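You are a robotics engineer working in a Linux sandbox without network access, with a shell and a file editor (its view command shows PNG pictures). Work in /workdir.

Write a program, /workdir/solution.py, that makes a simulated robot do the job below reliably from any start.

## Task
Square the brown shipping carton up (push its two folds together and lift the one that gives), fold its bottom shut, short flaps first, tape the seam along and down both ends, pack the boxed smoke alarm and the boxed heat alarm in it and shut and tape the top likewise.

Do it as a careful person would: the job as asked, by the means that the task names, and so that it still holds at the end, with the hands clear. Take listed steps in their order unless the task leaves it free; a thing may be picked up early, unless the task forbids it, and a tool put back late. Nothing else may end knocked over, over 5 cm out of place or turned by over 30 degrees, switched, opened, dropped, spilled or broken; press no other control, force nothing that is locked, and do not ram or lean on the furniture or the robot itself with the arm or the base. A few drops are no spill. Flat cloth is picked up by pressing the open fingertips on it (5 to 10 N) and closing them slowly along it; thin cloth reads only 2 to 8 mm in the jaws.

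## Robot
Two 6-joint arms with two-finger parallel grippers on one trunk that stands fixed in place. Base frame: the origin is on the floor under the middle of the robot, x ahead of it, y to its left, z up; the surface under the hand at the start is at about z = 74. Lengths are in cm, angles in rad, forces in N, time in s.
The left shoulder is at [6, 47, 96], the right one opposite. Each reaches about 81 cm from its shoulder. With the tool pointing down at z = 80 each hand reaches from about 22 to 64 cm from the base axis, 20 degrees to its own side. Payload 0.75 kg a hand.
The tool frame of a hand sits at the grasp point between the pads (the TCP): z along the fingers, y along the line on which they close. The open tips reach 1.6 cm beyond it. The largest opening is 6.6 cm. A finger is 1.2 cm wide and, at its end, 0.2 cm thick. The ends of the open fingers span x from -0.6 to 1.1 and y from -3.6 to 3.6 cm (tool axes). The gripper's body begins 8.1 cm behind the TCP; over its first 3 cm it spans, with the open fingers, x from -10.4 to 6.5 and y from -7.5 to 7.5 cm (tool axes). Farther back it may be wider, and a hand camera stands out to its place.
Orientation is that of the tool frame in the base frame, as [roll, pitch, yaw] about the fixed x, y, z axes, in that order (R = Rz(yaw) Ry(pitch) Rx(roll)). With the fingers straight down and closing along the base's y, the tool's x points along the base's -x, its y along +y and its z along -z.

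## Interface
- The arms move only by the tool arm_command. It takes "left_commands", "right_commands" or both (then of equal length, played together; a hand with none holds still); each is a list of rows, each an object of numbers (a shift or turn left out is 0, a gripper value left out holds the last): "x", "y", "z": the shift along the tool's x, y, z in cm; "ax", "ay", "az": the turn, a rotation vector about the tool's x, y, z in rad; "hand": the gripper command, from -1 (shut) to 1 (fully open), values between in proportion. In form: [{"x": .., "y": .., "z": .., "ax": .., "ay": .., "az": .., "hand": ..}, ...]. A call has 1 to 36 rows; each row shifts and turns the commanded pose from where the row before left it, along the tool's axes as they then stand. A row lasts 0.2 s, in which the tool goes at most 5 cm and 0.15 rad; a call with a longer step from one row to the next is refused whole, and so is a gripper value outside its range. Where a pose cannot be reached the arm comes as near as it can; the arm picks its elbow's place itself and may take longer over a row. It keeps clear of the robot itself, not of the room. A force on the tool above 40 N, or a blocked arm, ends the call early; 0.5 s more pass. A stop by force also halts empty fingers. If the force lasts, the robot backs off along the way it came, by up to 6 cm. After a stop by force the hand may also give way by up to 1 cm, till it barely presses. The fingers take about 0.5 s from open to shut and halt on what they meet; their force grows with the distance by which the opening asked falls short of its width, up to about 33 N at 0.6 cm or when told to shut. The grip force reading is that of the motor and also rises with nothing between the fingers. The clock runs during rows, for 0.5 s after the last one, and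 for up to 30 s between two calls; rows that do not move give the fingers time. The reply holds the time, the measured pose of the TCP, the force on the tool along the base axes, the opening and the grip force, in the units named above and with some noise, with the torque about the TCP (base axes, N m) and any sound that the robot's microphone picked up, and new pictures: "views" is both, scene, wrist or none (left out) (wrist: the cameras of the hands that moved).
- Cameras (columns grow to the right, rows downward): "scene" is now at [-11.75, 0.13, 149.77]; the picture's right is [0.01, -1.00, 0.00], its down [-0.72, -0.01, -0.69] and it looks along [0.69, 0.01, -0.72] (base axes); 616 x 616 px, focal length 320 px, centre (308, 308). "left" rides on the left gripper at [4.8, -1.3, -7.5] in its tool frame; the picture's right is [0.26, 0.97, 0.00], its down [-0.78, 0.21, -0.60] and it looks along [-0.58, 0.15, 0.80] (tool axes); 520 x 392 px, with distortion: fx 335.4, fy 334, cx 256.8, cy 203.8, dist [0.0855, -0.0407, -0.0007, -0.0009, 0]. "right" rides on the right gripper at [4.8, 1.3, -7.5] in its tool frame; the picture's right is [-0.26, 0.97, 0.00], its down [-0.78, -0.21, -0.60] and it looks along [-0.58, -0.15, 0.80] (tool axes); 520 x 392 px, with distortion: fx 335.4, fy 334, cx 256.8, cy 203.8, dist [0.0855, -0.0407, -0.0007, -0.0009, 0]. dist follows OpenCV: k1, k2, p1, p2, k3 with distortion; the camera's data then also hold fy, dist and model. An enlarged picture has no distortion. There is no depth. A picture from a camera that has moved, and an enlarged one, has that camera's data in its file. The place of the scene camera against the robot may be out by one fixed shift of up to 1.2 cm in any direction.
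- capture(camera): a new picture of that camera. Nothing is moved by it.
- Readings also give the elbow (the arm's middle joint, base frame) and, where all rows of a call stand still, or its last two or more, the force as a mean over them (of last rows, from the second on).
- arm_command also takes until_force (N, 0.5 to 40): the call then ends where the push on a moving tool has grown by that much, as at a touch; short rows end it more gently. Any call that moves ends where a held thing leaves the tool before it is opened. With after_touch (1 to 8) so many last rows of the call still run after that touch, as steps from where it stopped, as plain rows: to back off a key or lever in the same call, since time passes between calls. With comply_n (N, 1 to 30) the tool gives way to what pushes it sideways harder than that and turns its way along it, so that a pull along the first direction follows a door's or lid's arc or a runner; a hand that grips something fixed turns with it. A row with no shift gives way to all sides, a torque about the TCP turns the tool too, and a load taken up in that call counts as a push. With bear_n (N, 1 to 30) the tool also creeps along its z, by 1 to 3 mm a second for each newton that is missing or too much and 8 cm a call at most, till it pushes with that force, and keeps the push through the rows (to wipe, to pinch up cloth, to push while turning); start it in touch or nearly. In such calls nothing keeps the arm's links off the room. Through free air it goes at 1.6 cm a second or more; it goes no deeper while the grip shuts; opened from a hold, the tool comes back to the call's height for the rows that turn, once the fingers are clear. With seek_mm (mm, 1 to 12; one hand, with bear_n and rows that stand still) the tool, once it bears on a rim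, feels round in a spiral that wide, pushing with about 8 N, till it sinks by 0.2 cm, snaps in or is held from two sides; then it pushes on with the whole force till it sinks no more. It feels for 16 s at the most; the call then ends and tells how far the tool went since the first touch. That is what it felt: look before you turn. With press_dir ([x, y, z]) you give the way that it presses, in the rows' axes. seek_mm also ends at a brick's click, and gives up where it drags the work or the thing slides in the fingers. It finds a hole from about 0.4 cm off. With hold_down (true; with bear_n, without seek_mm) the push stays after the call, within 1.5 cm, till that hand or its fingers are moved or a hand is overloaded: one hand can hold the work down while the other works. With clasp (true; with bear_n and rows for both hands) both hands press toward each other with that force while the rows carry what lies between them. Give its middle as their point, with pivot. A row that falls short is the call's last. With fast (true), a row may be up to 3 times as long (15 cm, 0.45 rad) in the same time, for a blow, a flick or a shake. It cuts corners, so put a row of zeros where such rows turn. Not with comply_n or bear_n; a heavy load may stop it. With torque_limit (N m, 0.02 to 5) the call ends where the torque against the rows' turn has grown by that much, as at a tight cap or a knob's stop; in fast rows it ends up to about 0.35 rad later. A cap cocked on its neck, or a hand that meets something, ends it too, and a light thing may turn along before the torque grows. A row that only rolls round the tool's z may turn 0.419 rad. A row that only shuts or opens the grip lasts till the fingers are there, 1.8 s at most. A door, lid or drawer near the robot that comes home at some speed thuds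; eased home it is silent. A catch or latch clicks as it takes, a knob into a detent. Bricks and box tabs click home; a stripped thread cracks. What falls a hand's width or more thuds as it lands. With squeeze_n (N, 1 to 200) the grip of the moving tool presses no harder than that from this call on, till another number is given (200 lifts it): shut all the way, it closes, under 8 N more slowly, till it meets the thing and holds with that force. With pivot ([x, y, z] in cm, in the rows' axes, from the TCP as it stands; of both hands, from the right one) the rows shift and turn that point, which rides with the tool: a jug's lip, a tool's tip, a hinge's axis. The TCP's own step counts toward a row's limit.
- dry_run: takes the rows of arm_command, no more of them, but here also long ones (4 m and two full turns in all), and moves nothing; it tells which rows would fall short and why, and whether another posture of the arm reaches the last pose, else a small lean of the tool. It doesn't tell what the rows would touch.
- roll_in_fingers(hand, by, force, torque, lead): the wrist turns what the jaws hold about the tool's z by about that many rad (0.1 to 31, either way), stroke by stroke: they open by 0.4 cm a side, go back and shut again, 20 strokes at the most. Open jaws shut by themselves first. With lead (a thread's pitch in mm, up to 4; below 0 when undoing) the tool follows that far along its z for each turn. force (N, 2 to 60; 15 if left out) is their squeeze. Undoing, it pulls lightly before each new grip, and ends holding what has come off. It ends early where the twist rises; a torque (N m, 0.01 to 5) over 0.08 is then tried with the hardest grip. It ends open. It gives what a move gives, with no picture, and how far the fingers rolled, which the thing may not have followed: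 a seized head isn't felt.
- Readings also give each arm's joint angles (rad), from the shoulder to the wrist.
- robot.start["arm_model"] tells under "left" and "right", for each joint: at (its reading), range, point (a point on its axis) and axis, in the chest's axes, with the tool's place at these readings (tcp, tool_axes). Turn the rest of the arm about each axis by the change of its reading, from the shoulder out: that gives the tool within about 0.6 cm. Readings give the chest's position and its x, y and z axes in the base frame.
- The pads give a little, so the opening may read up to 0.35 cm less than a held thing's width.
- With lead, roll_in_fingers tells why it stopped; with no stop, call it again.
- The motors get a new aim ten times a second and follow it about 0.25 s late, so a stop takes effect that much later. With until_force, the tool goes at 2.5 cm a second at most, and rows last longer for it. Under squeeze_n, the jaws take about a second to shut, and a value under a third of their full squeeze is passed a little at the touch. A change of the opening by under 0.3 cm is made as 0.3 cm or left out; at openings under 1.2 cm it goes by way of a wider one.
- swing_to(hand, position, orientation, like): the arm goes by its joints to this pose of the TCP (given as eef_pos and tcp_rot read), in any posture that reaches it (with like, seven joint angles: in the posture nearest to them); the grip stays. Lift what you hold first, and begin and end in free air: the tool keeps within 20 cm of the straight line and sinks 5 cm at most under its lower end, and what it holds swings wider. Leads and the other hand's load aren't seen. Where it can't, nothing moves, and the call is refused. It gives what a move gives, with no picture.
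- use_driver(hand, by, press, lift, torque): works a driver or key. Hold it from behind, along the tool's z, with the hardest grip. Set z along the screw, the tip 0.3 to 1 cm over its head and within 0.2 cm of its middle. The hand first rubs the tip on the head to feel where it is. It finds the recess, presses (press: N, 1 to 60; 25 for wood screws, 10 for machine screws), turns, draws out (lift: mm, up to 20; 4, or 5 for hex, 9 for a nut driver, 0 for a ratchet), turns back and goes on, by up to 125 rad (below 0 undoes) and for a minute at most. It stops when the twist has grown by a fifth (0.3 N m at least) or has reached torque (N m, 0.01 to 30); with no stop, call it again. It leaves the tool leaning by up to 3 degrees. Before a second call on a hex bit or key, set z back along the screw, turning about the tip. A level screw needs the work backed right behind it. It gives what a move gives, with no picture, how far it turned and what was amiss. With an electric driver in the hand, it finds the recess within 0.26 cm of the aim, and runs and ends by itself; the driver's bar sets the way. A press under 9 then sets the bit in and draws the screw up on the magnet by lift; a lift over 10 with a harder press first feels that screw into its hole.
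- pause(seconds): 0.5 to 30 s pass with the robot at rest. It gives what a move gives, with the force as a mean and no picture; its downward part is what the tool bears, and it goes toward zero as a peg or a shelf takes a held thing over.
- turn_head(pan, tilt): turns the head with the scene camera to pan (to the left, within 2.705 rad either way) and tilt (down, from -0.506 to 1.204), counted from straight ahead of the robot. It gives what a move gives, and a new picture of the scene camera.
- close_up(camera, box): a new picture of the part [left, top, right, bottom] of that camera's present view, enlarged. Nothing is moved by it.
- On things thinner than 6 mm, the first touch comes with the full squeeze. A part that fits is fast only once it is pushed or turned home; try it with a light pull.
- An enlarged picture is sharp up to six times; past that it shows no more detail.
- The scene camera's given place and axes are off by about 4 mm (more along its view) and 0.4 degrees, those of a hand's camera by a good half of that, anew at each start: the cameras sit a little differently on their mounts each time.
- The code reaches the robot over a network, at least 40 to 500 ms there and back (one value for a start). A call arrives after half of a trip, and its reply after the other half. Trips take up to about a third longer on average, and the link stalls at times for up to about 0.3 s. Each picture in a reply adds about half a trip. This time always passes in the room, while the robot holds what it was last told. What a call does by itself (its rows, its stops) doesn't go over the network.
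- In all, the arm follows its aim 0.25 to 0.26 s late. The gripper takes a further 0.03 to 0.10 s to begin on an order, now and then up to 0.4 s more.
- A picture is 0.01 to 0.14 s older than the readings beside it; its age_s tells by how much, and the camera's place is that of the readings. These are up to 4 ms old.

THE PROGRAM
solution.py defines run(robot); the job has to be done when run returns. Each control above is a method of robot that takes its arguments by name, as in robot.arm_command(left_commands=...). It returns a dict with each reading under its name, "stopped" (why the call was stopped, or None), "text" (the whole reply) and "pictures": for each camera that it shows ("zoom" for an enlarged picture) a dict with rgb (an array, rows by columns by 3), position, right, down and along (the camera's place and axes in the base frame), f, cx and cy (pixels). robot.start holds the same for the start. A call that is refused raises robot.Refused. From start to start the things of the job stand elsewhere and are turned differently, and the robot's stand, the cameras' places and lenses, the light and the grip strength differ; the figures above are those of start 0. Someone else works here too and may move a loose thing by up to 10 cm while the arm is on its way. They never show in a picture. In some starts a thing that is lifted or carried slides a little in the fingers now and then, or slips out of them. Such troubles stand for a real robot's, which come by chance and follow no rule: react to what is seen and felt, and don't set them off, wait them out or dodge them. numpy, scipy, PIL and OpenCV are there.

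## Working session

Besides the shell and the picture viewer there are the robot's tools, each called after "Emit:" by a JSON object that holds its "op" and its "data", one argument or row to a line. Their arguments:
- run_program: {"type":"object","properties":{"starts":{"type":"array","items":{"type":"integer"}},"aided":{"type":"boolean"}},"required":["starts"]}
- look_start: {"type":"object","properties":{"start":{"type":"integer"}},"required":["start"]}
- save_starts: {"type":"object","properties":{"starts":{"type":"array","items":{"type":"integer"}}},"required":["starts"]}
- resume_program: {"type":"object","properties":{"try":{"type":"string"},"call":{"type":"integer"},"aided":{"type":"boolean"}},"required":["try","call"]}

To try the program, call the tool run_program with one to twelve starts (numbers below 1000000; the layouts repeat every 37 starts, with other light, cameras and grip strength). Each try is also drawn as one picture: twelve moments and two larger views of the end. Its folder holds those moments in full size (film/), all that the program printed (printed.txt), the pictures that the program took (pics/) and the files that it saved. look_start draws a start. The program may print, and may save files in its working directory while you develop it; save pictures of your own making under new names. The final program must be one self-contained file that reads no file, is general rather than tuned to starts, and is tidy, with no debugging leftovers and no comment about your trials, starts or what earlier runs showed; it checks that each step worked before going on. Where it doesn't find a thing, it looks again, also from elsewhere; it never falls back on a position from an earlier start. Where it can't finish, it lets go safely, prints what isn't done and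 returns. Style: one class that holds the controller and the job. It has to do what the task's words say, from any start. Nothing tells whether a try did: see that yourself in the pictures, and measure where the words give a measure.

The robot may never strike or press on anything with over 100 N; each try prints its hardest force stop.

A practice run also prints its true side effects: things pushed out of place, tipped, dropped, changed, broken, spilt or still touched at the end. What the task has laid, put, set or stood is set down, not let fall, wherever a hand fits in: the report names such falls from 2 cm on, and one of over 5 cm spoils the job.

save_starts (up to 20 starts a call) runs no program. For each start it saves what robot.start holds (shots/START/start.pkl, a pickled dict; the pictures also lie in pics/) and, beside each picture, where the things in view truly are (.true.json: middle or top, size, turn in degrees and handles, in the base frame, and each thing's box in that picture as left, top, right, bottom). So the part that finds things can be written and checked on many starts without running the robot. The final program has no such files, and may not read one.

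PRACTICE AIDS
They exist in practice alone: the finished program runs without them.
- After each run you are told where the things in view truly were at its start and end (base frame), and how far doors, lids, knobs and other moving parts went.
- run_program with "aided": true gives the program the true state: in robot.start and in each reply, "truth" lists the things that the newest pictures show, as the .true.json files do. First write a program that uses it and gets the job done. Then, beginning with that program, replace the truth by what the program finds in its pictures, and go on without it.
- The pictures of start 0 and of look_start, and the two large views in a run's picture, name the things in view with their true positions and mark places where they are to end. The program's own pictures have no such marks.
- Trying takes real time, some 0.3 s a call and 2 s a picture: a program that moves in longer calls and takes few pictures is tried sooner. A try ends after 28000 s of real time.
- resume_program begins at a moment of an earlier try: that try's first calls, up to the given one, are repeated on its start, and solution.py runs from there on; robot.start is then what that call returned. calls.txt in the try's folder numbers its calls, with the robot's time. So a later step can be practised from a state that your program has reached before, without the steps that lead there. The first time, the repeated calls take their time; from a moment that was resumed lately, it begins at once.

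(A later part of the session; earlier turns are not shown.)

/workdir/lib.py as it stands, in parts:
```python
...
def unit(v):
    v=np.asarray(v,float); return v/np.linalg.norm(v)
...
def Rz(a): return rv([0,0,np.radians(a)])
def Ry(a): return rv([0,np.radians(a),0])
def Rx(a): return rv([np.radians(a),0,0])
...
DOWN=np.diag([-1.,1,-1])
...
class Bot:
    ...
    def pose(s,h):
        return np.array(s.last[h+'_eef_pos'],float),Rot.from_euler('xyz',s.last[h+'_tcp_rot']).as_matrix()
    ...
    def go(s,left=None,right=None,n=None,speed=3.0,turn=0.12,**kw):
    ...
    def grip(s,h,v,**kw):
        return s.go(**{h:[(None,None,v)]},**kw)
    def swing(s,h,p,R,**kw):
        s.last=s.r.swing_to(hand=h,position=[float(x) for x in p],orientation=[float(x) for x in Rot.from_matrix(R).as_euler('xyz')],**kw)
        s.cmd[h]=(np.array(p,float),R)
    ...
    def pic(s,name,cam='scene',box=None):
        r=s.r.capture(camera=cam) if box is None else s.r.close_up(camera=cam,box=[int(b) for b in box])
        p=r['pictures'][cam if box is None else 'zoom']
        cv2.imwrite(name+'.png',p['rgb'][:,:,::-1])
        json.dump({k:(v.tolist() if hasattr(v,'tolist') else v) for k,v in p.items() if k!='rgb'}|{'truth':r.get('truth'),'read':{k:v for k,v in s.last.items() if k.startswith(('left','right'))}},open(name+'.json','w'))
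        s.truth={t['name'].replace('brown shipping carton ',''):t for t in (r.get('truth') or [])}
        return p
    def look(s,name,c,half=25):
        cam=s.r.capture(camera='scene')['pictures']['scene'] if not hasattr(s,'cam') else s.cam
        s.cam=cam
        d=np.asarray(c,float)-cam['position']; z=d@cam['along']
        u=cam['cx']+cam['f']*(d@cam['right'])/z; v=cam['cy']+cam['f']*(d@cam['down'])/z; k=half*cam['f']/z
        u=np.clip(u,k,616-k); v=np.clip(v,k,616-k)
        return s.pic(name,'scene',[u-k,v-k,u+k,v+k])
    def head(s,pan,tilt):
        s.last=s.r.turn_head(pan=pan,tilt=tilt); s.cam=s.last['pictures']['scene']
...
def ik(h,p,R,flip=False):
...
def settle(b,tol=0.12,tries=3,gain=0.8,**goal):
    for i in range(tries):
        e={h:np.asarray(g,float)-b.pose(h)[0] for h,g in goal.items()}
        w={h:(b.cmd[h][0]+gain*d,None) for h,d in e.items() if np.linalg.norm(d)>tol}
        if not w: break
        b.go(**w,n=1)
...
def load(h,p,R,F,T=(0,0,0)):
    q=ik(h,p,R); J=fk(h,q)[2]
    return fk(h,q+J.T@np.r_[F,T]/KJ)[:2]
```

View /workdir/m.png

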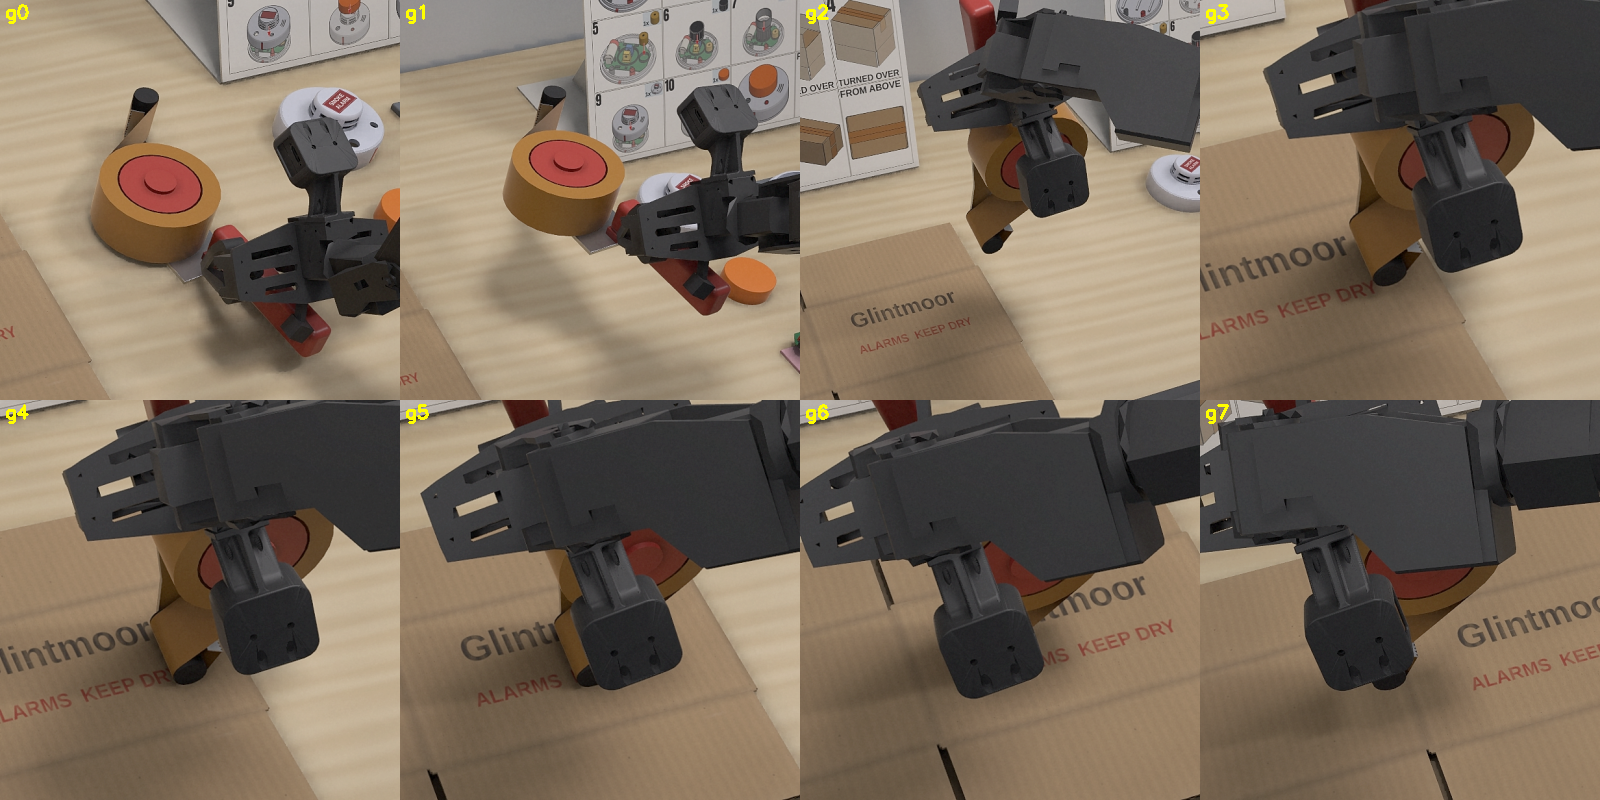

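```bash
cd /workdir; ls; cat lib.py
```

```text
e1.py
e2.py
e3.py
e4.py
e5.py
e6.py
fitk.py
geo.py
grid.py
lib.py
m.png
m2.png
mk.sh
mont.py
pics
runs
shots
solution.py
start0
tab.py
import numpy as np, cv2, json
from scipy.spatial.transform import Rotation as Rot
np.set_printoptions(precision=2,suppress=True,linewidth=160)
def unit(v):
    v=np.asarray(v,float); return v/np.linalg.norm(v)
def rv(v): return Rot.from_rotvec(np.asarray(v,float)).as_matrix()
def Rz(a): return rv([0,0,np.radians(a)])
def Ry(a): return rv([0,np.radians(a),0])
def Rx(a): return rv([np.radians(a),0,0])
def logR(R): return Rot.from_matrix(R).as_rotvec()
DOWN=np.diag([-1.,1,-1])
def frame(z,y):
    z=unit(z); y=np.asarray(y,float); y=unit(y-z*(y@z)); return np.column_stack([np.cross(y,z),y,z])
class Bot:
    def __init__(s,robot):
        s.r=robot; s.last=robot.start; s.n=0
        s.cmd={h:s.pose(h) for h in('left','right')}
    def pose(s,h):
        return np.array(s.last[h+'_eef_pos'],float),Rot.from_euler('xyz',s.last[h+'_tcp_rot']).as_matrix()
    def rows(s,h,way,n=None,speed=3.0,turn=0.12):
        p,R=s.cmd[h]; out=[]; poses=[]
        for w in way:
            q=p if w[0] is None else np.asarray(w[0],float); Q=R if w[1] is None else w[1]
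            a=logR(R.T@Q)
            k=n or max(1,int(np.ceil(max(np.linalg.norm(q-p)/speed,np.linalg.norm(a)/turn))))
            p0,R0=p,R
            for i in range(1,k+1):
                pn=p0+(q-p0)*i/k; Rn=R0@rv(a*i/k)
                d=R.T@(pn-p); t=logR(R.T@Rn)
                row=dict(x=d[0],y=d[1],z=d[2],ax=t[0],ay=t[1],az=t[2])
                row={k_:float(v) for k_,v in row.items()}
                if len(w)>2 and w[2] is not None: row['hand']=float(w[2])
                out.append(row); p,R=pn,Rn; poses.append((p,R))
        return out,poses
    def go(s,left=None,right=None,n=None,speed=3.0,turn=0.12,**kw):
        ways={h:w for h,w in(('left',left),('right',right)) if w is not None}
        ways={h:(w if isinstance(w,list) else [w]) for h,w in ways.items()}
        if n is None and len(ways)==2 and all(len(w)==1 for w in ways.values()):
            n=max(len(s.rows(h,w,None,speed,turn)[0]) for h,w in ways.items())
        rs={h:s.rows(h,w,n,speed,turn) for h,w in ways.items()}
        N=max(len(r[0]) for r in rs.values())
        for h,(r,ps) in rs.items():
            while len(r)<N: r.append({'x':0.0}); ps.append(ps[-1])
        for i in range(0,N,36):
            s.last=s.r.arm_command(**{h+'_commands':r[0][i:i+36] for h,r in rs.items()},**kw)
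            if s.last['stopped']:
                print('  STOP',s.last['stopped'])
                for h in rs: s.cmd[h]=s.pose(h)
                return s.last
            for h in rs: s.cmd[h]=rs[h][1][min(N,i+36)-1]
        return s.last
    def grip(s,h,v,**kw):
        return s.go(**{h:[(None,None,v)]},**kw)
    def swing(s,h,p,R,**kw):
        s.last=s.r.swing_to(hand=h,position=[float(x) for x in p],orientation=[float(x) for x in Rot.from_matrix(R).as_euler('xyz')],**kw)
        s.cmd[h]=(np.array(p,float),R)
    def show(s,tag='',hands=('left','right')):
        for h in hands:
            p,R=s.pose(h); q,Q=s.cmd[h]
            print(f"{tag} t={s.last['time']:.0f} {h[0]} p={p} err={p-q} rot={np.degrees(logR(R@Q.T)).round(1)} F={np.array(s.last[h+'_force'])} w={s.last[h+'_gripper_width']}")
    def pic(s,name,cam='scene',box=None):
        r=s.r.capture(camera=cam) if box is None else s.r.close_up(camera=cam,box=[int(b) for b in box])
        p=r['pictures'][cam if box is None else 'zoom']
        cv2.imwrite(name+'.png',p['rgb'][:,:,::-1])
        json.dump({k:(v.tolist() if hasattr(v,'tolist') else v) for k,v in p.items() if k!='rgb'}|{'truth':r.get('truth'),'read':{k:v for k,v in s.last.items() if k.startswith(('left','right'))}},open(name+'.json','w'))
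        s.truth={t['name'].replace('brown shipping carton ',''):t for t in (r.get('truth') or [])}
        return p
    def look(s,name,c,half=25):
        cam=s.r.capture(camera='scene')['pictures']['scene'] if not hasattr(s,'cam') else s.cam
        s.cam=cam
        d=np.asarray(c,float)-cam['position']; z=d@cam['along']
        u=cam['cx']+cam['f']*(d@cam['right'])/z; v=cam['cy']+cam['f']*(d@cam['down'])/z; k=half*cam['f']/z
        u=np.clip(u,k,616-k); v=np.clip(v,k,616-k)
        return s.pic(name,'scene',[u-k,v-k,u+k,v+k])
    def head(s,pan,tilt):
        s.last=s.r.turn_head(pan=pan,tilt=tilt); s.cam=s.last['pictures']['scene']
    def ang(s,tag=''):
        T=s.truth
        c=T.get('brown shipping carton',{})
        print(tag,'carton',c.get('centre'),c.get('yaw'),c.get('tilt'),{k.replace(' flap','').replace('bottom','B').replace('top','T'):t['now'] for k,t in T.items() if 'now' in t})
SH={'left':np.array([6.,47,96]),'right':np.array([6.,-47,96])}
SG={'left':np.array([-1,1,1,-1,1,-1.]),'right':np.ones(6)}
LO=np.array([-3.054,-1.815,0.035,-3.054,-1.832,-3.054]); HI=np.array([3.054,1.221,3.106,3.054,2.199,3.054])
def fk(h,q):
    a=np.asarray(q)*SG[h]; e=np.eye(3)
    R0=rv(e[2]*a[0]); R1=R0@rv(e[1]*a[1]); el=SH[h]+R1@[5.96,0,30]
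    R2=R1@rv(e[1]*a[2]); w=el+R2@[0,0,30]; R3=R2@rv(e[2]*a[3]); R4=R3@rv(e[1]*a[4]); R5=R4@rv(e[2]*a[5])
    p=w+R5@[0,0,19.98]
    ax=np.array([e[2],R0[:,1],R0[:,1],R2[:,2],R3[:,1],R5[:,2]])*SG[h][:,None]
    pts=np.array([SH[h],SH[h],el,w,w,w])
    J=np.vstack([np.cross(ax,p-pts).T/100,ax.T])
    return p,R5,J,el,w
def ik(h,p,R,flip=False):
    w=np.asarray(p)-R[:,2]*19.98-SH[h]; r=np.hypot(w[0],w[1]); d=np.linalg.norm(w); L=np.hypot(5.96,30); o=np.arctan2(5.96,30)
    c=(d*d-L*L-900)/(60*L)
    if abs(c)>1: return None
    e=np.arccos(c); q0=np.arctan2(w[1],w[0]); q1=np.arctan2(r,w[2])-np.arctan2(30*np.sin(e),L+30*np.cos(e))-o; q2=e+o
    M=(rv([0,0,q0])@rv([0,q1+q2,0])).T@R
    s=-1 if flip else 1
    q4=s*np.arccos(np.clip(M[2,2],-1,1)); q3=np.arctan2(s*M[1,2],s*M[0,2]); q5=np.arctan2(s*M[2,1],-s*M[2,0])
    return np.array([q0,q1,q2,q3,q4,q5])*SG[h]
def joints(last,h): return np.delete(np.array(last[h+'_joint angles']),2)
def settle(b,tol=0.12,tries=3,gain=0.8,**goal):
    for i in range(tries):
        e={h:np.asarray(g,float)-b.pose(h)[0] for h,g in goal.items()}
        w={h:(b.cmd[h][0]+gain*d,None) for h,d in e.items() if np.linalg.norm(d)>tol}
        if not w: break
        b.go(**w,n=1)
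KJ=np.array([74,270,280,74,160,11.])
def load(h,p,R,F,T=(0,0,0)):
    q=ik(h,p,R); J=fk(h,q)[2]
    return fk(h,q+J.T@np.r_[F,T]/KJ)[:2]
```

```bash
cd /workdir; cat e3.py; cat e6.py; cat mk.sh grid.py; ls runs; ls runs/016 runs/016/*|head -60
```

```text
def run(robot):
    b=Bot(robot)
    b.swing('left',[36,25,105],DOWN)
    X=40; C=np.array([-0.6,0,1.6])
    def Lp(y,z,F=(0,0,0),t=27): R=Rx(-t)@Rz(-90)@DOWN; return load('left',np.array([X,y,z])-R@C,R,F)+(-1,)
    def Rp(y,z,F=(0,0,0),t=27): R=Rx(t)@Rz(90)@DOWN; return load('right',np.array([X,y,z])-R@C,R,F)+(-1,)
    def tip(h):
        p,R=b.pose(h); return p+R@C
    def rep(k):
        b.look('g%s'%k,[39,-14,82],28); T=b.truth; c=T['brown shipping carton']
        print(k,tip('left'),tip('right'),b.last['right_force'],[T[n]['now'] for n in('left wall','right wall') if n in T][:1],c['centre'],c['tilt'])
    b.go(left=Lp(2.0,90),right=Rp(-40.5,90))
    b.go(left=Lp(2.0,76),right=Rp(-40.5,76))
    b.go(left=Lp(2.0,74.5,(0,0,-6)),right=Rp(-40.5,74.5,(0,0,-6)),n=3)
    yl=tip('left')[1]
    b.go(right=Rp(-40.5,76.5)); b.go(right=Rp(-40.5,74.75),speed=0.6)
    b.go(right=(b.cmd['right'][0]+[0,2,0],None),speed=0.7); rep('00')
    b.go(left=Lp(yl,74.5,(0,-8,-6)),right=Rp(-37.8,74.9,(0,18,0)),n=5); rep('01')
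    b.go(right=Rp(-37.8,77.2,(0,18,0)),n=6); rep('02')
    yc=tip('right')[1]+17*np.cos(np.radians(9))
    for k,th in enumerate((20,35,50,70,90)):
        t=np.radians(th); r=17 if th<30 else 15.5
        b.go(left=Lp(yl,74.5,(0,0,-5),27+max(0,th-50)/2),right=Rp(yc-r*np.cos(t)+0.2,74+r*np.sin(t),(0,8 if th<30 else 0,0),min(50,20+th*0.7)),speed=1); rep('1%d'%k)
    b.go(right=Rp(yc-8,88,t=50),speed=1); rep('20')
    b.go(right=Rp(yc-16,92,t=50),speed=1); rep('21')
    robot.pause(seconds=10); rep('22')
def run(robot):
    b=Bot(robot)
    G=Rz(5); c=np.array([42.4,-53.8,76.9])
    gp=np.array([-4.6,-1.69,-0.2]); TR=Ry(-45)@DOWN      # tool in gun frame
    ROL=np.array([14.3,-5.15,0.1])
    g=c+G@gp
    b.head(-0.3,0.8)
    b.go(right=(g+[0,0,20],G@DOWN,1)); b.go(right=(g+[0,0,8],G@TR,0.5)); b.go(right=(g,None)); settle(b,right=g); b.show('a',['right'])
    b.look('g0',g+[5,0,2],18)
    b.grip('right',-1); b.show('a',['right'])
    b.go(right=(g+[0,0,14],None),speed=1.5)
    b.look('g1',g+[5,0,12],20); print(b.truth.get('red tape gun'))
    def GR(al): return Rx(-al)@np.column_stack([[0,0,-1],[0,-1,0],[-1,0,0]])
    def T(rol,al,F=(0,0,0)):
        G=GR(al); p=np.asarray(rol)+G@(gp-ROL); return load('right',p,G@TR,np.array(F)+[0,0,4],np.cross(np.asarray(rol)-p,F)/100)
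    def rep(n,half=14):
        p,R=b.pose('right'); G=R@TR.T; rol=p+G@(ROL-gp)
        b.look(n,rol+[0,-2,3],half); t=b.truth.get('red tape gun',{})
        print(n,'rol',rol,'centre',p-G@gp,t.get('centre'),t.get('yaw'),t.get('tilt'),b.last['right_force'],b.last.get('sound'))
    b.go(right=([38,-35,108],None))
    p,R=T([39,-36,90],20); print(ik('right',p,R),joints(b.last,'right'))
    b.go(right=(p,G@TR@Rz(-90))); b.go(right=(p,R)); print(joints(b.last,'right')); rep('g2',22)
    b.go(right=T([39,-36,78],20)); rep('g3')
    b.go(right=T([39,-36,76.3],20,(0,0,-5)),speed=0.5); rep('g4')
    b.go(right=T([39,-28,76.3],20,(0,0,-5)),speed=0.7); rep('g5')
    b.go(right=T([39,-20,76.3],20,(0,0,-5)),speed=0.7); rep('g6')
    b.go(right=T([39,-14,81],20),speed=0.7); rep('g7')
    print(b.last['text'])
#!/bin/bash
cat lib.py $1 > solution.py
import sys,cv2,numpy as np,glob,os
# grid.py run cols size names...
run=sorted(glob.glob('runs/*'))[-1] if sys.argv[1]=='-' else glob.glob('runs/'+sys.argv[1]+'*')[0]
cols=int(sys.argv[2]); S=int(sys.argv[3]); ims=[]
for n in sys.argv[4:]:
    for f in sorted(glob.glob(f'{run}/{n}.png')):
        im=cv2.imread(f); k=S/max(im.shape[:2]); im=cv2.resize(im,None,fx=k,fy=k,interpolation=cv2.INTER_AREA)
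        im=(255*(im/255.)**0.75).astype(np.uint8)
        cv2.putText(im,os.path.basename(f)[:-4],(5,18),0,0.6,(0,255,255),2); ims.append(im)
H=max(i.shape[0] for i in ims)
ims=[cv2.copyMakeBorder(i,0,H-i.shape[0],0,S-i.shape[1],0) for i in ims]
while len(ims)%cols: ims.append(ims[0]*0)
cv2.imwrite('m.png',np.vstack([np.hstack(ims[i:i+cols]) for i in range(0,len(ims),cols)]))
print(run,len(ims))
002_start1
004_start0
005_start0
006_start0
007_start0
008_start0
009_start0
010_start0
011_start0
012_start0
013_start0
014_start0
015_start0
016_start0ls: cannot access 'runs/016': No such file or directory
ls: cannot access 'runs/016/*': No such file or directory
```

```bash
cd /workdir; ls runs/016_start0 runs/016_start0/*/ | head -60; cat runs/016_start0/printed.txt | cut -c1-400
```

```text
runs/016_start0:
calls.txt
film
film.png
g0.json
g0.png
g1.json
g1.png
g2.json
g2.png
g3.json
g3.png
g4.json
g4.png
g5.json
g5.png
g6.json
g6.png
g7.json
g7.png
pics
printed.txt
solution.py

runs/016_start0/film/:
00_0s.png
01_1s.png
02_1s.png
03_7s.png
04_12s.png
05_18s.png
06_18s.png
07_25s.png
08_31s.png
09_38s.png
10_38s.png
11_38s.png

runs/016_start0/pics/:
000_left.json
000_left.png
000_right.json
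000_right.png
000_scene.json
000_scene.png
001_scene.json
001_scene.png
009_zoom.json
009_zoom.png
013_zoom.json
013_zoom.png
019_zoom.json
019_zoom.png
021_zoom.json
021_zoom.png
023_zoom.json
023_zoom.png
026_zoom.json
026_zoom.png
028_zoom.json
a t=11 r p=[ 38.01 -55.9   76.64] err=[ 0.05  0.89 -0.07] rot=[1.2 0.  0.1] F=[-4.5  3.6  3.9] w=4.99
a t=12 r p=[ 38.01 -55.99  76.59] err=[ 0.05  0.8  -0.12] rot=[ 0.8 -0.2  0.6] F=[-1.   1.4  4.5] w=2.32
{'name': 'red tape gun', 'centre': [42.0, -53.6, 89.9], 'size': [30.7, 12.5, 5.8], 'yaw': 5.0, 'tilt': 1, 'foot_top_z': [86.6, 93.1], 'handles': [[32.9, -56.1, 90.0]]}
[ 0.78 -0.29  1.99 -0.84  1.13 -2.25] [ 0.55 -0.49  2.2  -0.45  0.78  0.67]
[ 0.77 -0.29  2.   -0.82  1.12 -2.23]
g2 rol [ 39.22 -35.41  90.23] centre [ 39.11 -35.93 105.42] [38.7, -35.9, 104.9] -90.0 91 [0.4, 0.4, 0.1] None
g3 rol [ 39.22 -35.5   78.18] centre [ 39.12 -35.85  93.37] [38.6, -35.9, 92.8] -91.0 91 [0.9, 1.8, 1.2] None
g4 rol [ 39.2  -35.43  76.45] centre [ 39.15 -35.78  91.64] [38.5, -35.8, 91.1] -92.0 91 [0.9, 1.3, 3.4] None
g5 rol [ 39.37 -28.67  76.63] centre [ 39.32 -28.34  91.82] [38.7, -28.4, 91.3] -91.0 90 [-3.7, -8.2, 3.7] None
g6 rol [ 39.59 -20.65  76.81] centre [ 39.46 -20.46  92.01] [38.8, -20.5, 91.5] -92.0 90 [-3.2, -8.0, 4.4] None
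g7 rol [ 39.13 -13.97  81.1 ] centre [ 39.12 -14.17  96.3 ] [38.5, -14.2, 95.8] -95.0 90 [-4.6, -12.3, -5.9] None
time: 37.6
left_eef_pos: [31.97, 72.36, 105.42]
left_tcp_rot: [-3.124, -0.021, -3.14]
left_force: [0.4, 0.3, 0.2]
left_ft_torque: [-0.05, -0.03, -0.01]
left_gripper_width: 6.59
left_grasp_force: 0.0
left_joint angles: [-0.771, 0.03, 0.0, 1.553, -0.003, 1.585, -0.77]
left_elbow: [10.91, 51.8, 125.8]
right_eef_pos: [39.34, -11.07, 100.1]
right_tcp_rot: [2.684, -0.739, 0.302]
right_force: [-4.6, -12.3, -5.9]
right_ft_torque: [0.26, -0.14, 0.19]
right_gripper_width: 2.24
right_grasp_force: 33.3
right_joint angles: [1.131, 0.367, 0.0, 1.492, -0.881, 1.3, -1.876]
right_elbow: [12.88, -32.19, 121.91]
right joints allow a turn about the tool's z of: [4.887, -1.047]
chest position: [-0.03, -0.02, 95.99]
chest axes: [[1.0, 0.0, -0.0001], [0.0, 1.0, 0.0], [0.0001, 0.0, 1.0]]
head pan, tilt: [-0.3, 0.801]
```

View /workdir/start0/pics/000_scene.png

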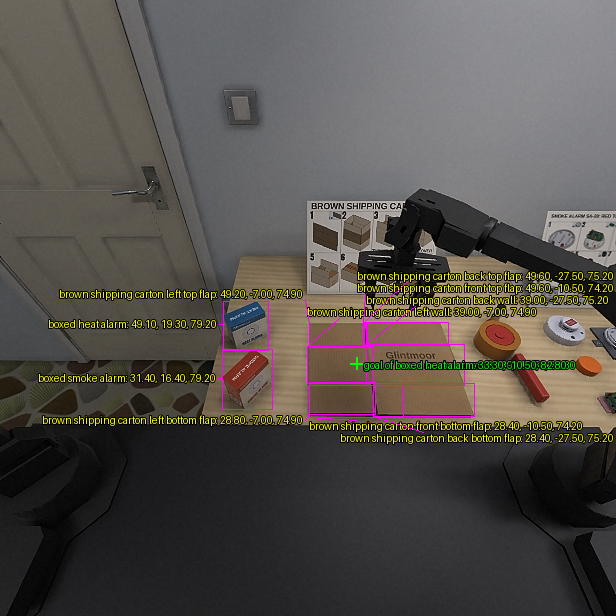

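```bash
cd /workdir; python3 grid.py 016 3 500 g0 g1 g2 g3 g4 g5; grep -l zoom -r runs/00*/pics/*.json | head -30; ls runs/002_start1 runs/004_start0
```

```text
runs/016_start0 6
runs/002_start1:
pics

runs/004_start0:
a_boxes.png
a_cart.png
a_gun.png
a_leaf.png
a_leaf1.png
a_leaf2.png
a_leaf3.png
a_leaf4.png
a_scene.png
a_scene2.png
calls.txt
film
film.png
pics
printed.txt
solution.py
```

View /workdir/m.png

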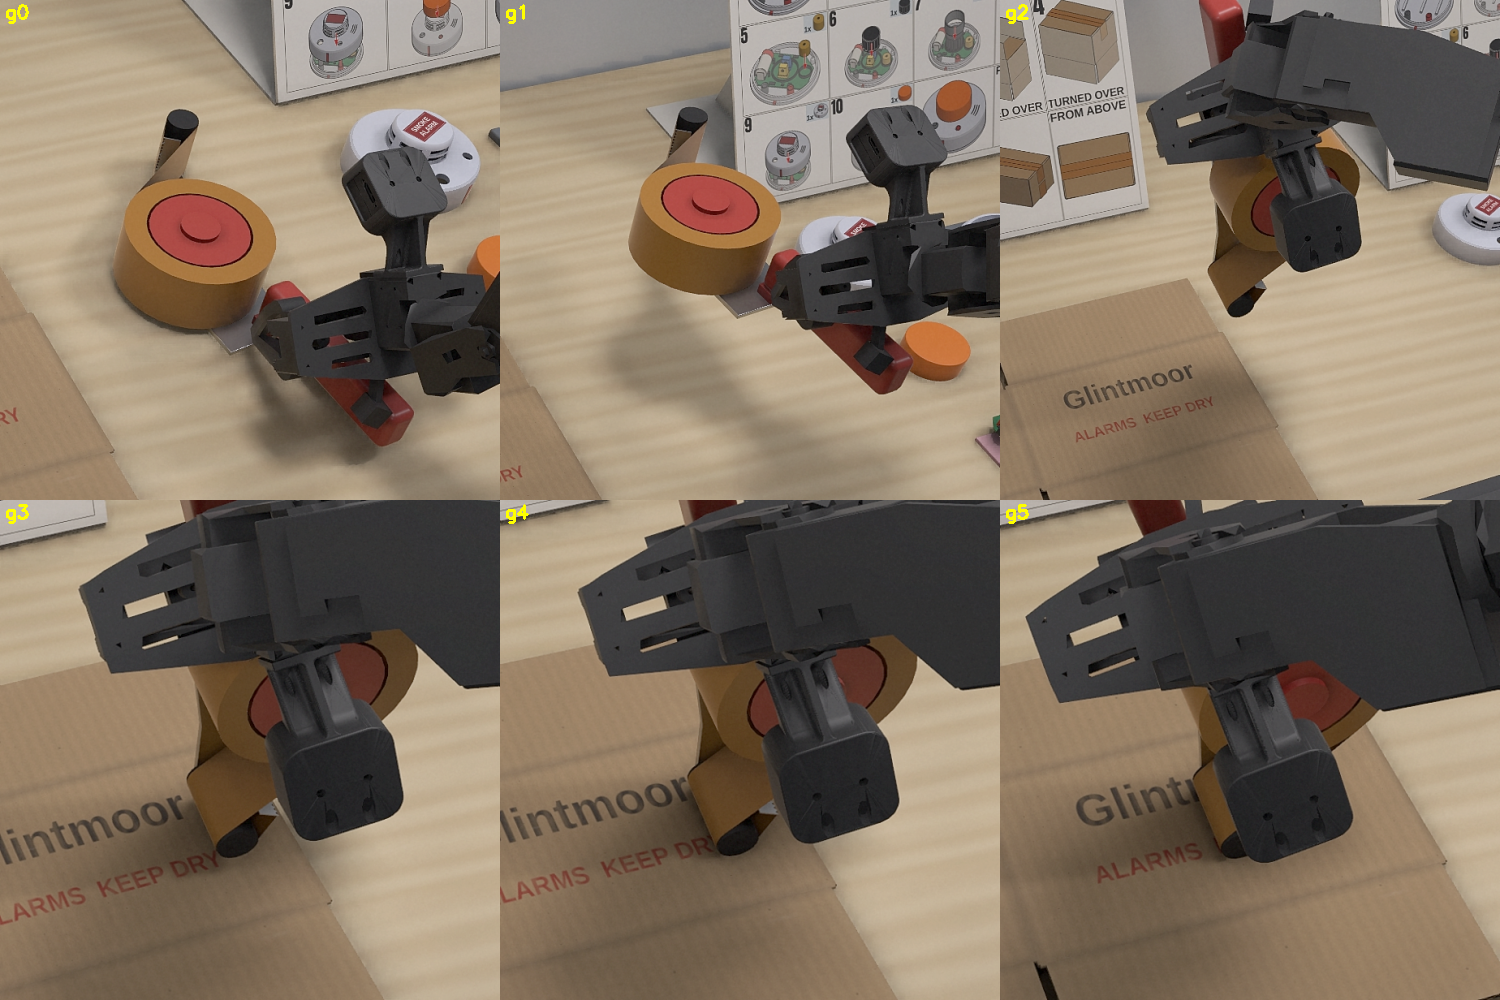

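```bash
cd /workdir; cat >> lib.py <<'E'
CAMP={'left':np.array([4.8,-1.3,-7.5]),'right':np.array([4.8,1.3,-7.5])}
def camR(h):
    s=1 if h=='left' else -1
    u,_,v=np.linalg.svd(np.column_stack([[0.26*s,0.97,0],[-0.78,0.21*s,-0.6],[-0.58,0.15*s,0.8]])); return u@v
def aim(h,c,t,down=(0,0,-1)):
    a=unit(np.asarray(t,float)-c); d=np.asarray(down,float); d=unit(d-a*(d@a))
    R=np.column_stack([np.cross(d,a),d,a])@camR(h).T
    return np.asarray(c,float)-R@CAMP[h],R
E
cat > e7.py <<'E'
def run(robot):
    b=Bot(robot)
    G=Rz(5); c=np.array([42.4,-53.8,76.9])
    gp=np.array([-4.6,-1.69,-0.2]); TR=Ry(-45)@DOWN      # tool in gun frame
    ROL=np.array([14.3,-5.15,0.1])
    g=c+G@gp
    b.head(-0.3,0.8)
    b.go(right=(g+[0,0,20],G@DOWN,1)); b.go(right=(g+[0,0,8],G@TR,0.5)); b.go(right=(g,None)); settle(b,right=g)
    b.grip('right',-1)
    b.go(right=(g+[0,0,14],None),speed=1.5)
    def GR(al): return Rx(-al)@np.column_stack([[0,0,-1],[0,-1,0],[-1,0,0]])
    def T(rol,al,F=(0,0,0)):
        G=GR(al); p=np.asarray(rol)+G@(gp-ROL); return load('right',p,G@TR,np.array(F)+[0,0,4],np.cross(np.asarray(rol)-p,F)/100)
    def rep(n,half=14):
        p,R=b.pose('right'); G=R@TR.T; rol=p+G@(ROL-gp)
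        b.look(n,rol+[0,-2,3],half); t=b.truth.get('red tape gun',{})
        print(n,'rol',rol,'centre',p-G@gp,t.get('centre'),t.get('yaw'),t.get('tilt'),b.last['right_force'],b.last.get('sound'),[k for k in b.truth if 'tape' in k])
        b.pic('l'+n,'left',[130,60,390,256])
    b.go(right=([38,-35,108],None))
    p,R=T([39,-36,90],0)
    b.go(right=(p,G@TR@Rz(-90))); b.go(right=(p,R))
    p,R=aim('left',[30,-6,88],[39,-30,75]); print(p,ik('left',p,R))
    b.swing('left',[36,25,105],DOWN); b.swing('left',p+[0,0,10],R); b.go(left=(p,R,1))
    b.go(right=T([39,-36,78],0)); rep('g0')
    b.go(right=T([39,-36,76.0],0,(0,0,-12)),speed=0.5); rep('g1')
    b.go(right=T([39,-30,76.0],0,(0,0,-12)),speed=0.5); rep('g2')
    b.go(right=T([39,-28,76.0],-25,(0,0,-12)),speed=0.5,turn=.06); rep('g3')
    b.go(right=T([39,-24,76.0],-25,(0,0,-12)),speed=0.5); rep('g4')
    b.go(right=T([39,-23,81],-25),speed=0.7); rep('g5')
E
./mk.sh e7.py
```

```text
(no output)
```

Emit:
{"op": "run_program", "data": {
  "starts": [0],
  "aided": true
}}

```text
start 0: the program crashed; ended at 26 s after 14 calls; force stops 0; side effects: sh gun is still touched; picture: runs/017_start0/film.png
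truly, at the start (base frame, cm): boxed smoke alarm middle [31.4, 16.4, 79.2], turned 143.0 degrees; brown shipping carton inside top [33.3, -10.5, 82.8], turned -90.0 degrees; boxed heat alarm middle [49.1, 19.3, 79.2], turned 123.0 degrees; brown shipping carton left bottom flap middle [28.8, -7.0, 74.9], turned to 0.0 degrees (shut 90.0, open 0.0); brown shipping carton front bottom flap middle [28.4, -10.5, 74.2], turned to 0.0 degrees (shut 90.0, open 0.0); brown shipping carton left wall middle [39.0, -7.0, 74.9], turned to 2.0 degrees (shut 90.0, open 0.0); brown shipping carton back bottom flap middle [28.4, -27.5, 75.2], turned to 0.0 degrees (shut 90.0, open 0.0); brown shipping carton back wall middle [39.0, -27.5, 75.2], turned to 178.0 degrees (shut 90.0, open 0.0); brown shipping carton left top flap middle [49.2, -7.0, 74.9], turned to 0.0 degrees (shut 90.0, open 0.0); brown shipping carton front top flap middle [49.6, -10.5, 74.2], turned to 0.0 degrees (shut 90.0, open 0.0); brown shipping carton back top flap middle [49.6, -27.5, 75.2], turned to 0.0 degrees (shut 90.0, open 0.0)
truly, at the end (base frame, cm): boxed smoke alarm middle [31.4, 16.4, 79.2], turned 143.0 degrees; brown shipping carton inside top [33.3, -10.5, 82.8], turned -90.0 degrees; boxed heat alarm middle [49.1, 19.3, 79.2], turned 123.0 degrees; red tape gun middle [38.6, -41.2, 103.6], turned 103.0 degrees; brown shipping carton back wall middle [39.0, -27.5, 75.2], turned to 178.0 degrees (shut 90.0, open 0.0); brown shipping carton back top flap middle [49.6, -27.5, 75.2], turned to 0.0 degrees (shut 90.0, open 0.0); brown shipping carton back bottom flap middle [28.4, -27.5, 75.2], turned to 0.0 degrees (shut 90.0, open 0.0); brown shipping carton left wall middle [39.0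, -7.0, 74.9], turned to 2.0 degrees (shut 90.0, open 0.0); brown shipping carton left bottom flap middle [28.8, -7.0, 74.9], turned to 0.0 degrees (shut 90.0, open 0.0)
truly, parts that move: brown shipping carton left bottom flap turns from 90 (shut) to 0 (open) degrees: 0 at the start, 0 to 0 on the way, 0 at the end; brown shipping carton front bottom flap turns from 90 (shut) to 0 (open) degrees: 0 at the start, 0 to 0 on the way, 0 at the end; brown shipping carton left wall turns from 90 (shut) to 0 (open) degrees: 2 at the start, 2 to 2 on the way, 2 at the end; brown shipping carton back bottom flap turns from 90 (shut) to 0 (open) degrees: 0 at the start, 0 to 0 on the way, 0 at the end; brown shipping carton back wall turns from 90 (shut) to 0 (open) degrees: 178 at the start, 178 to 178 on the way, 178 at the end; brown shipping carton left top flap turns from 90 (shut) to 0 (open) degrees: 0 at the start, 0 to 0 on the way, 0 at the end; brown shipping carton front top flap turns from 90 (shut) to 0 (open) degrees: 0 at the start, 0 to 0 on the way, 0 at the end; brown shipping carton back top flap turns from 90 (shut) to 0 (open) degrees: 0 at the start, 0 to 0 on the way, 0 at the end
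[ 32.86 -13.73  84.38] [ 1.13  1.07  1.45  3.05  1.12 -0.21]
Traceback (most recent call last):
  File "solution.py", line 143, in run
    b.swing('left',[36,25,105],DOWN); b.swing('left',p+[0,0,10],R); b.go(left=(p,R,1))
                                      ~~~~~~~^^^^^^^^^^^^^^^^^^^^^
  File "solution.py", line 55, in swing
    s.last=s.r.swing_to(hand=h,position=[float(x) for x in p],orientation=[float(x) for x in Rot.from_matrix(R).as_euler('xyz')],**kw)
           ~~~~~~~~~~~~^^^^^^^^^^^^^^^^^^^^^^^^^^^^^^^^^^^^^^^^^^^^^^^^^^^^^^^^^^^^^^^^^^^^^^^^^^^^^^^^^^^^^^^^^^^^^^^^^^^^^^^^^^^^^^^
Refused: it found no way there; nothing moved
```

```bash
cd /workdir; sed -i "s/aim('left',\[30,-6,88\],\[39,-30,75\])/aim('left',[33,-3,88],[39,-30,75],(0,0,1))/" e7.py; ./mk.sh e7.py; python3 -c "
exec(open('lib.py').read())
p,R=aim('left',[33,-3,88],[39,-30,75],(0,0,1)); print(p,R,ik('left',p,R),ik('left',p+[0,0,10],R))"
```

```text
[ 34.75 -10.72  83.73] [[ 0.07  0.99  0.1 ]
 [ 0.89 -0.01 -0.46]
 [-0.45  0.12 -0.88]] [ 1.07  0.88  1.01  0.18  0.79 -0.64] [ 1.07  0.79  0.84  0.15  1.05 -0.59]
```

```bash
cd /workdir; sed -i "s/\[33,-3,88\]/[31,2,87]/" e7.py; ./mk.sh e7.py
```

```text
(no output)
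```

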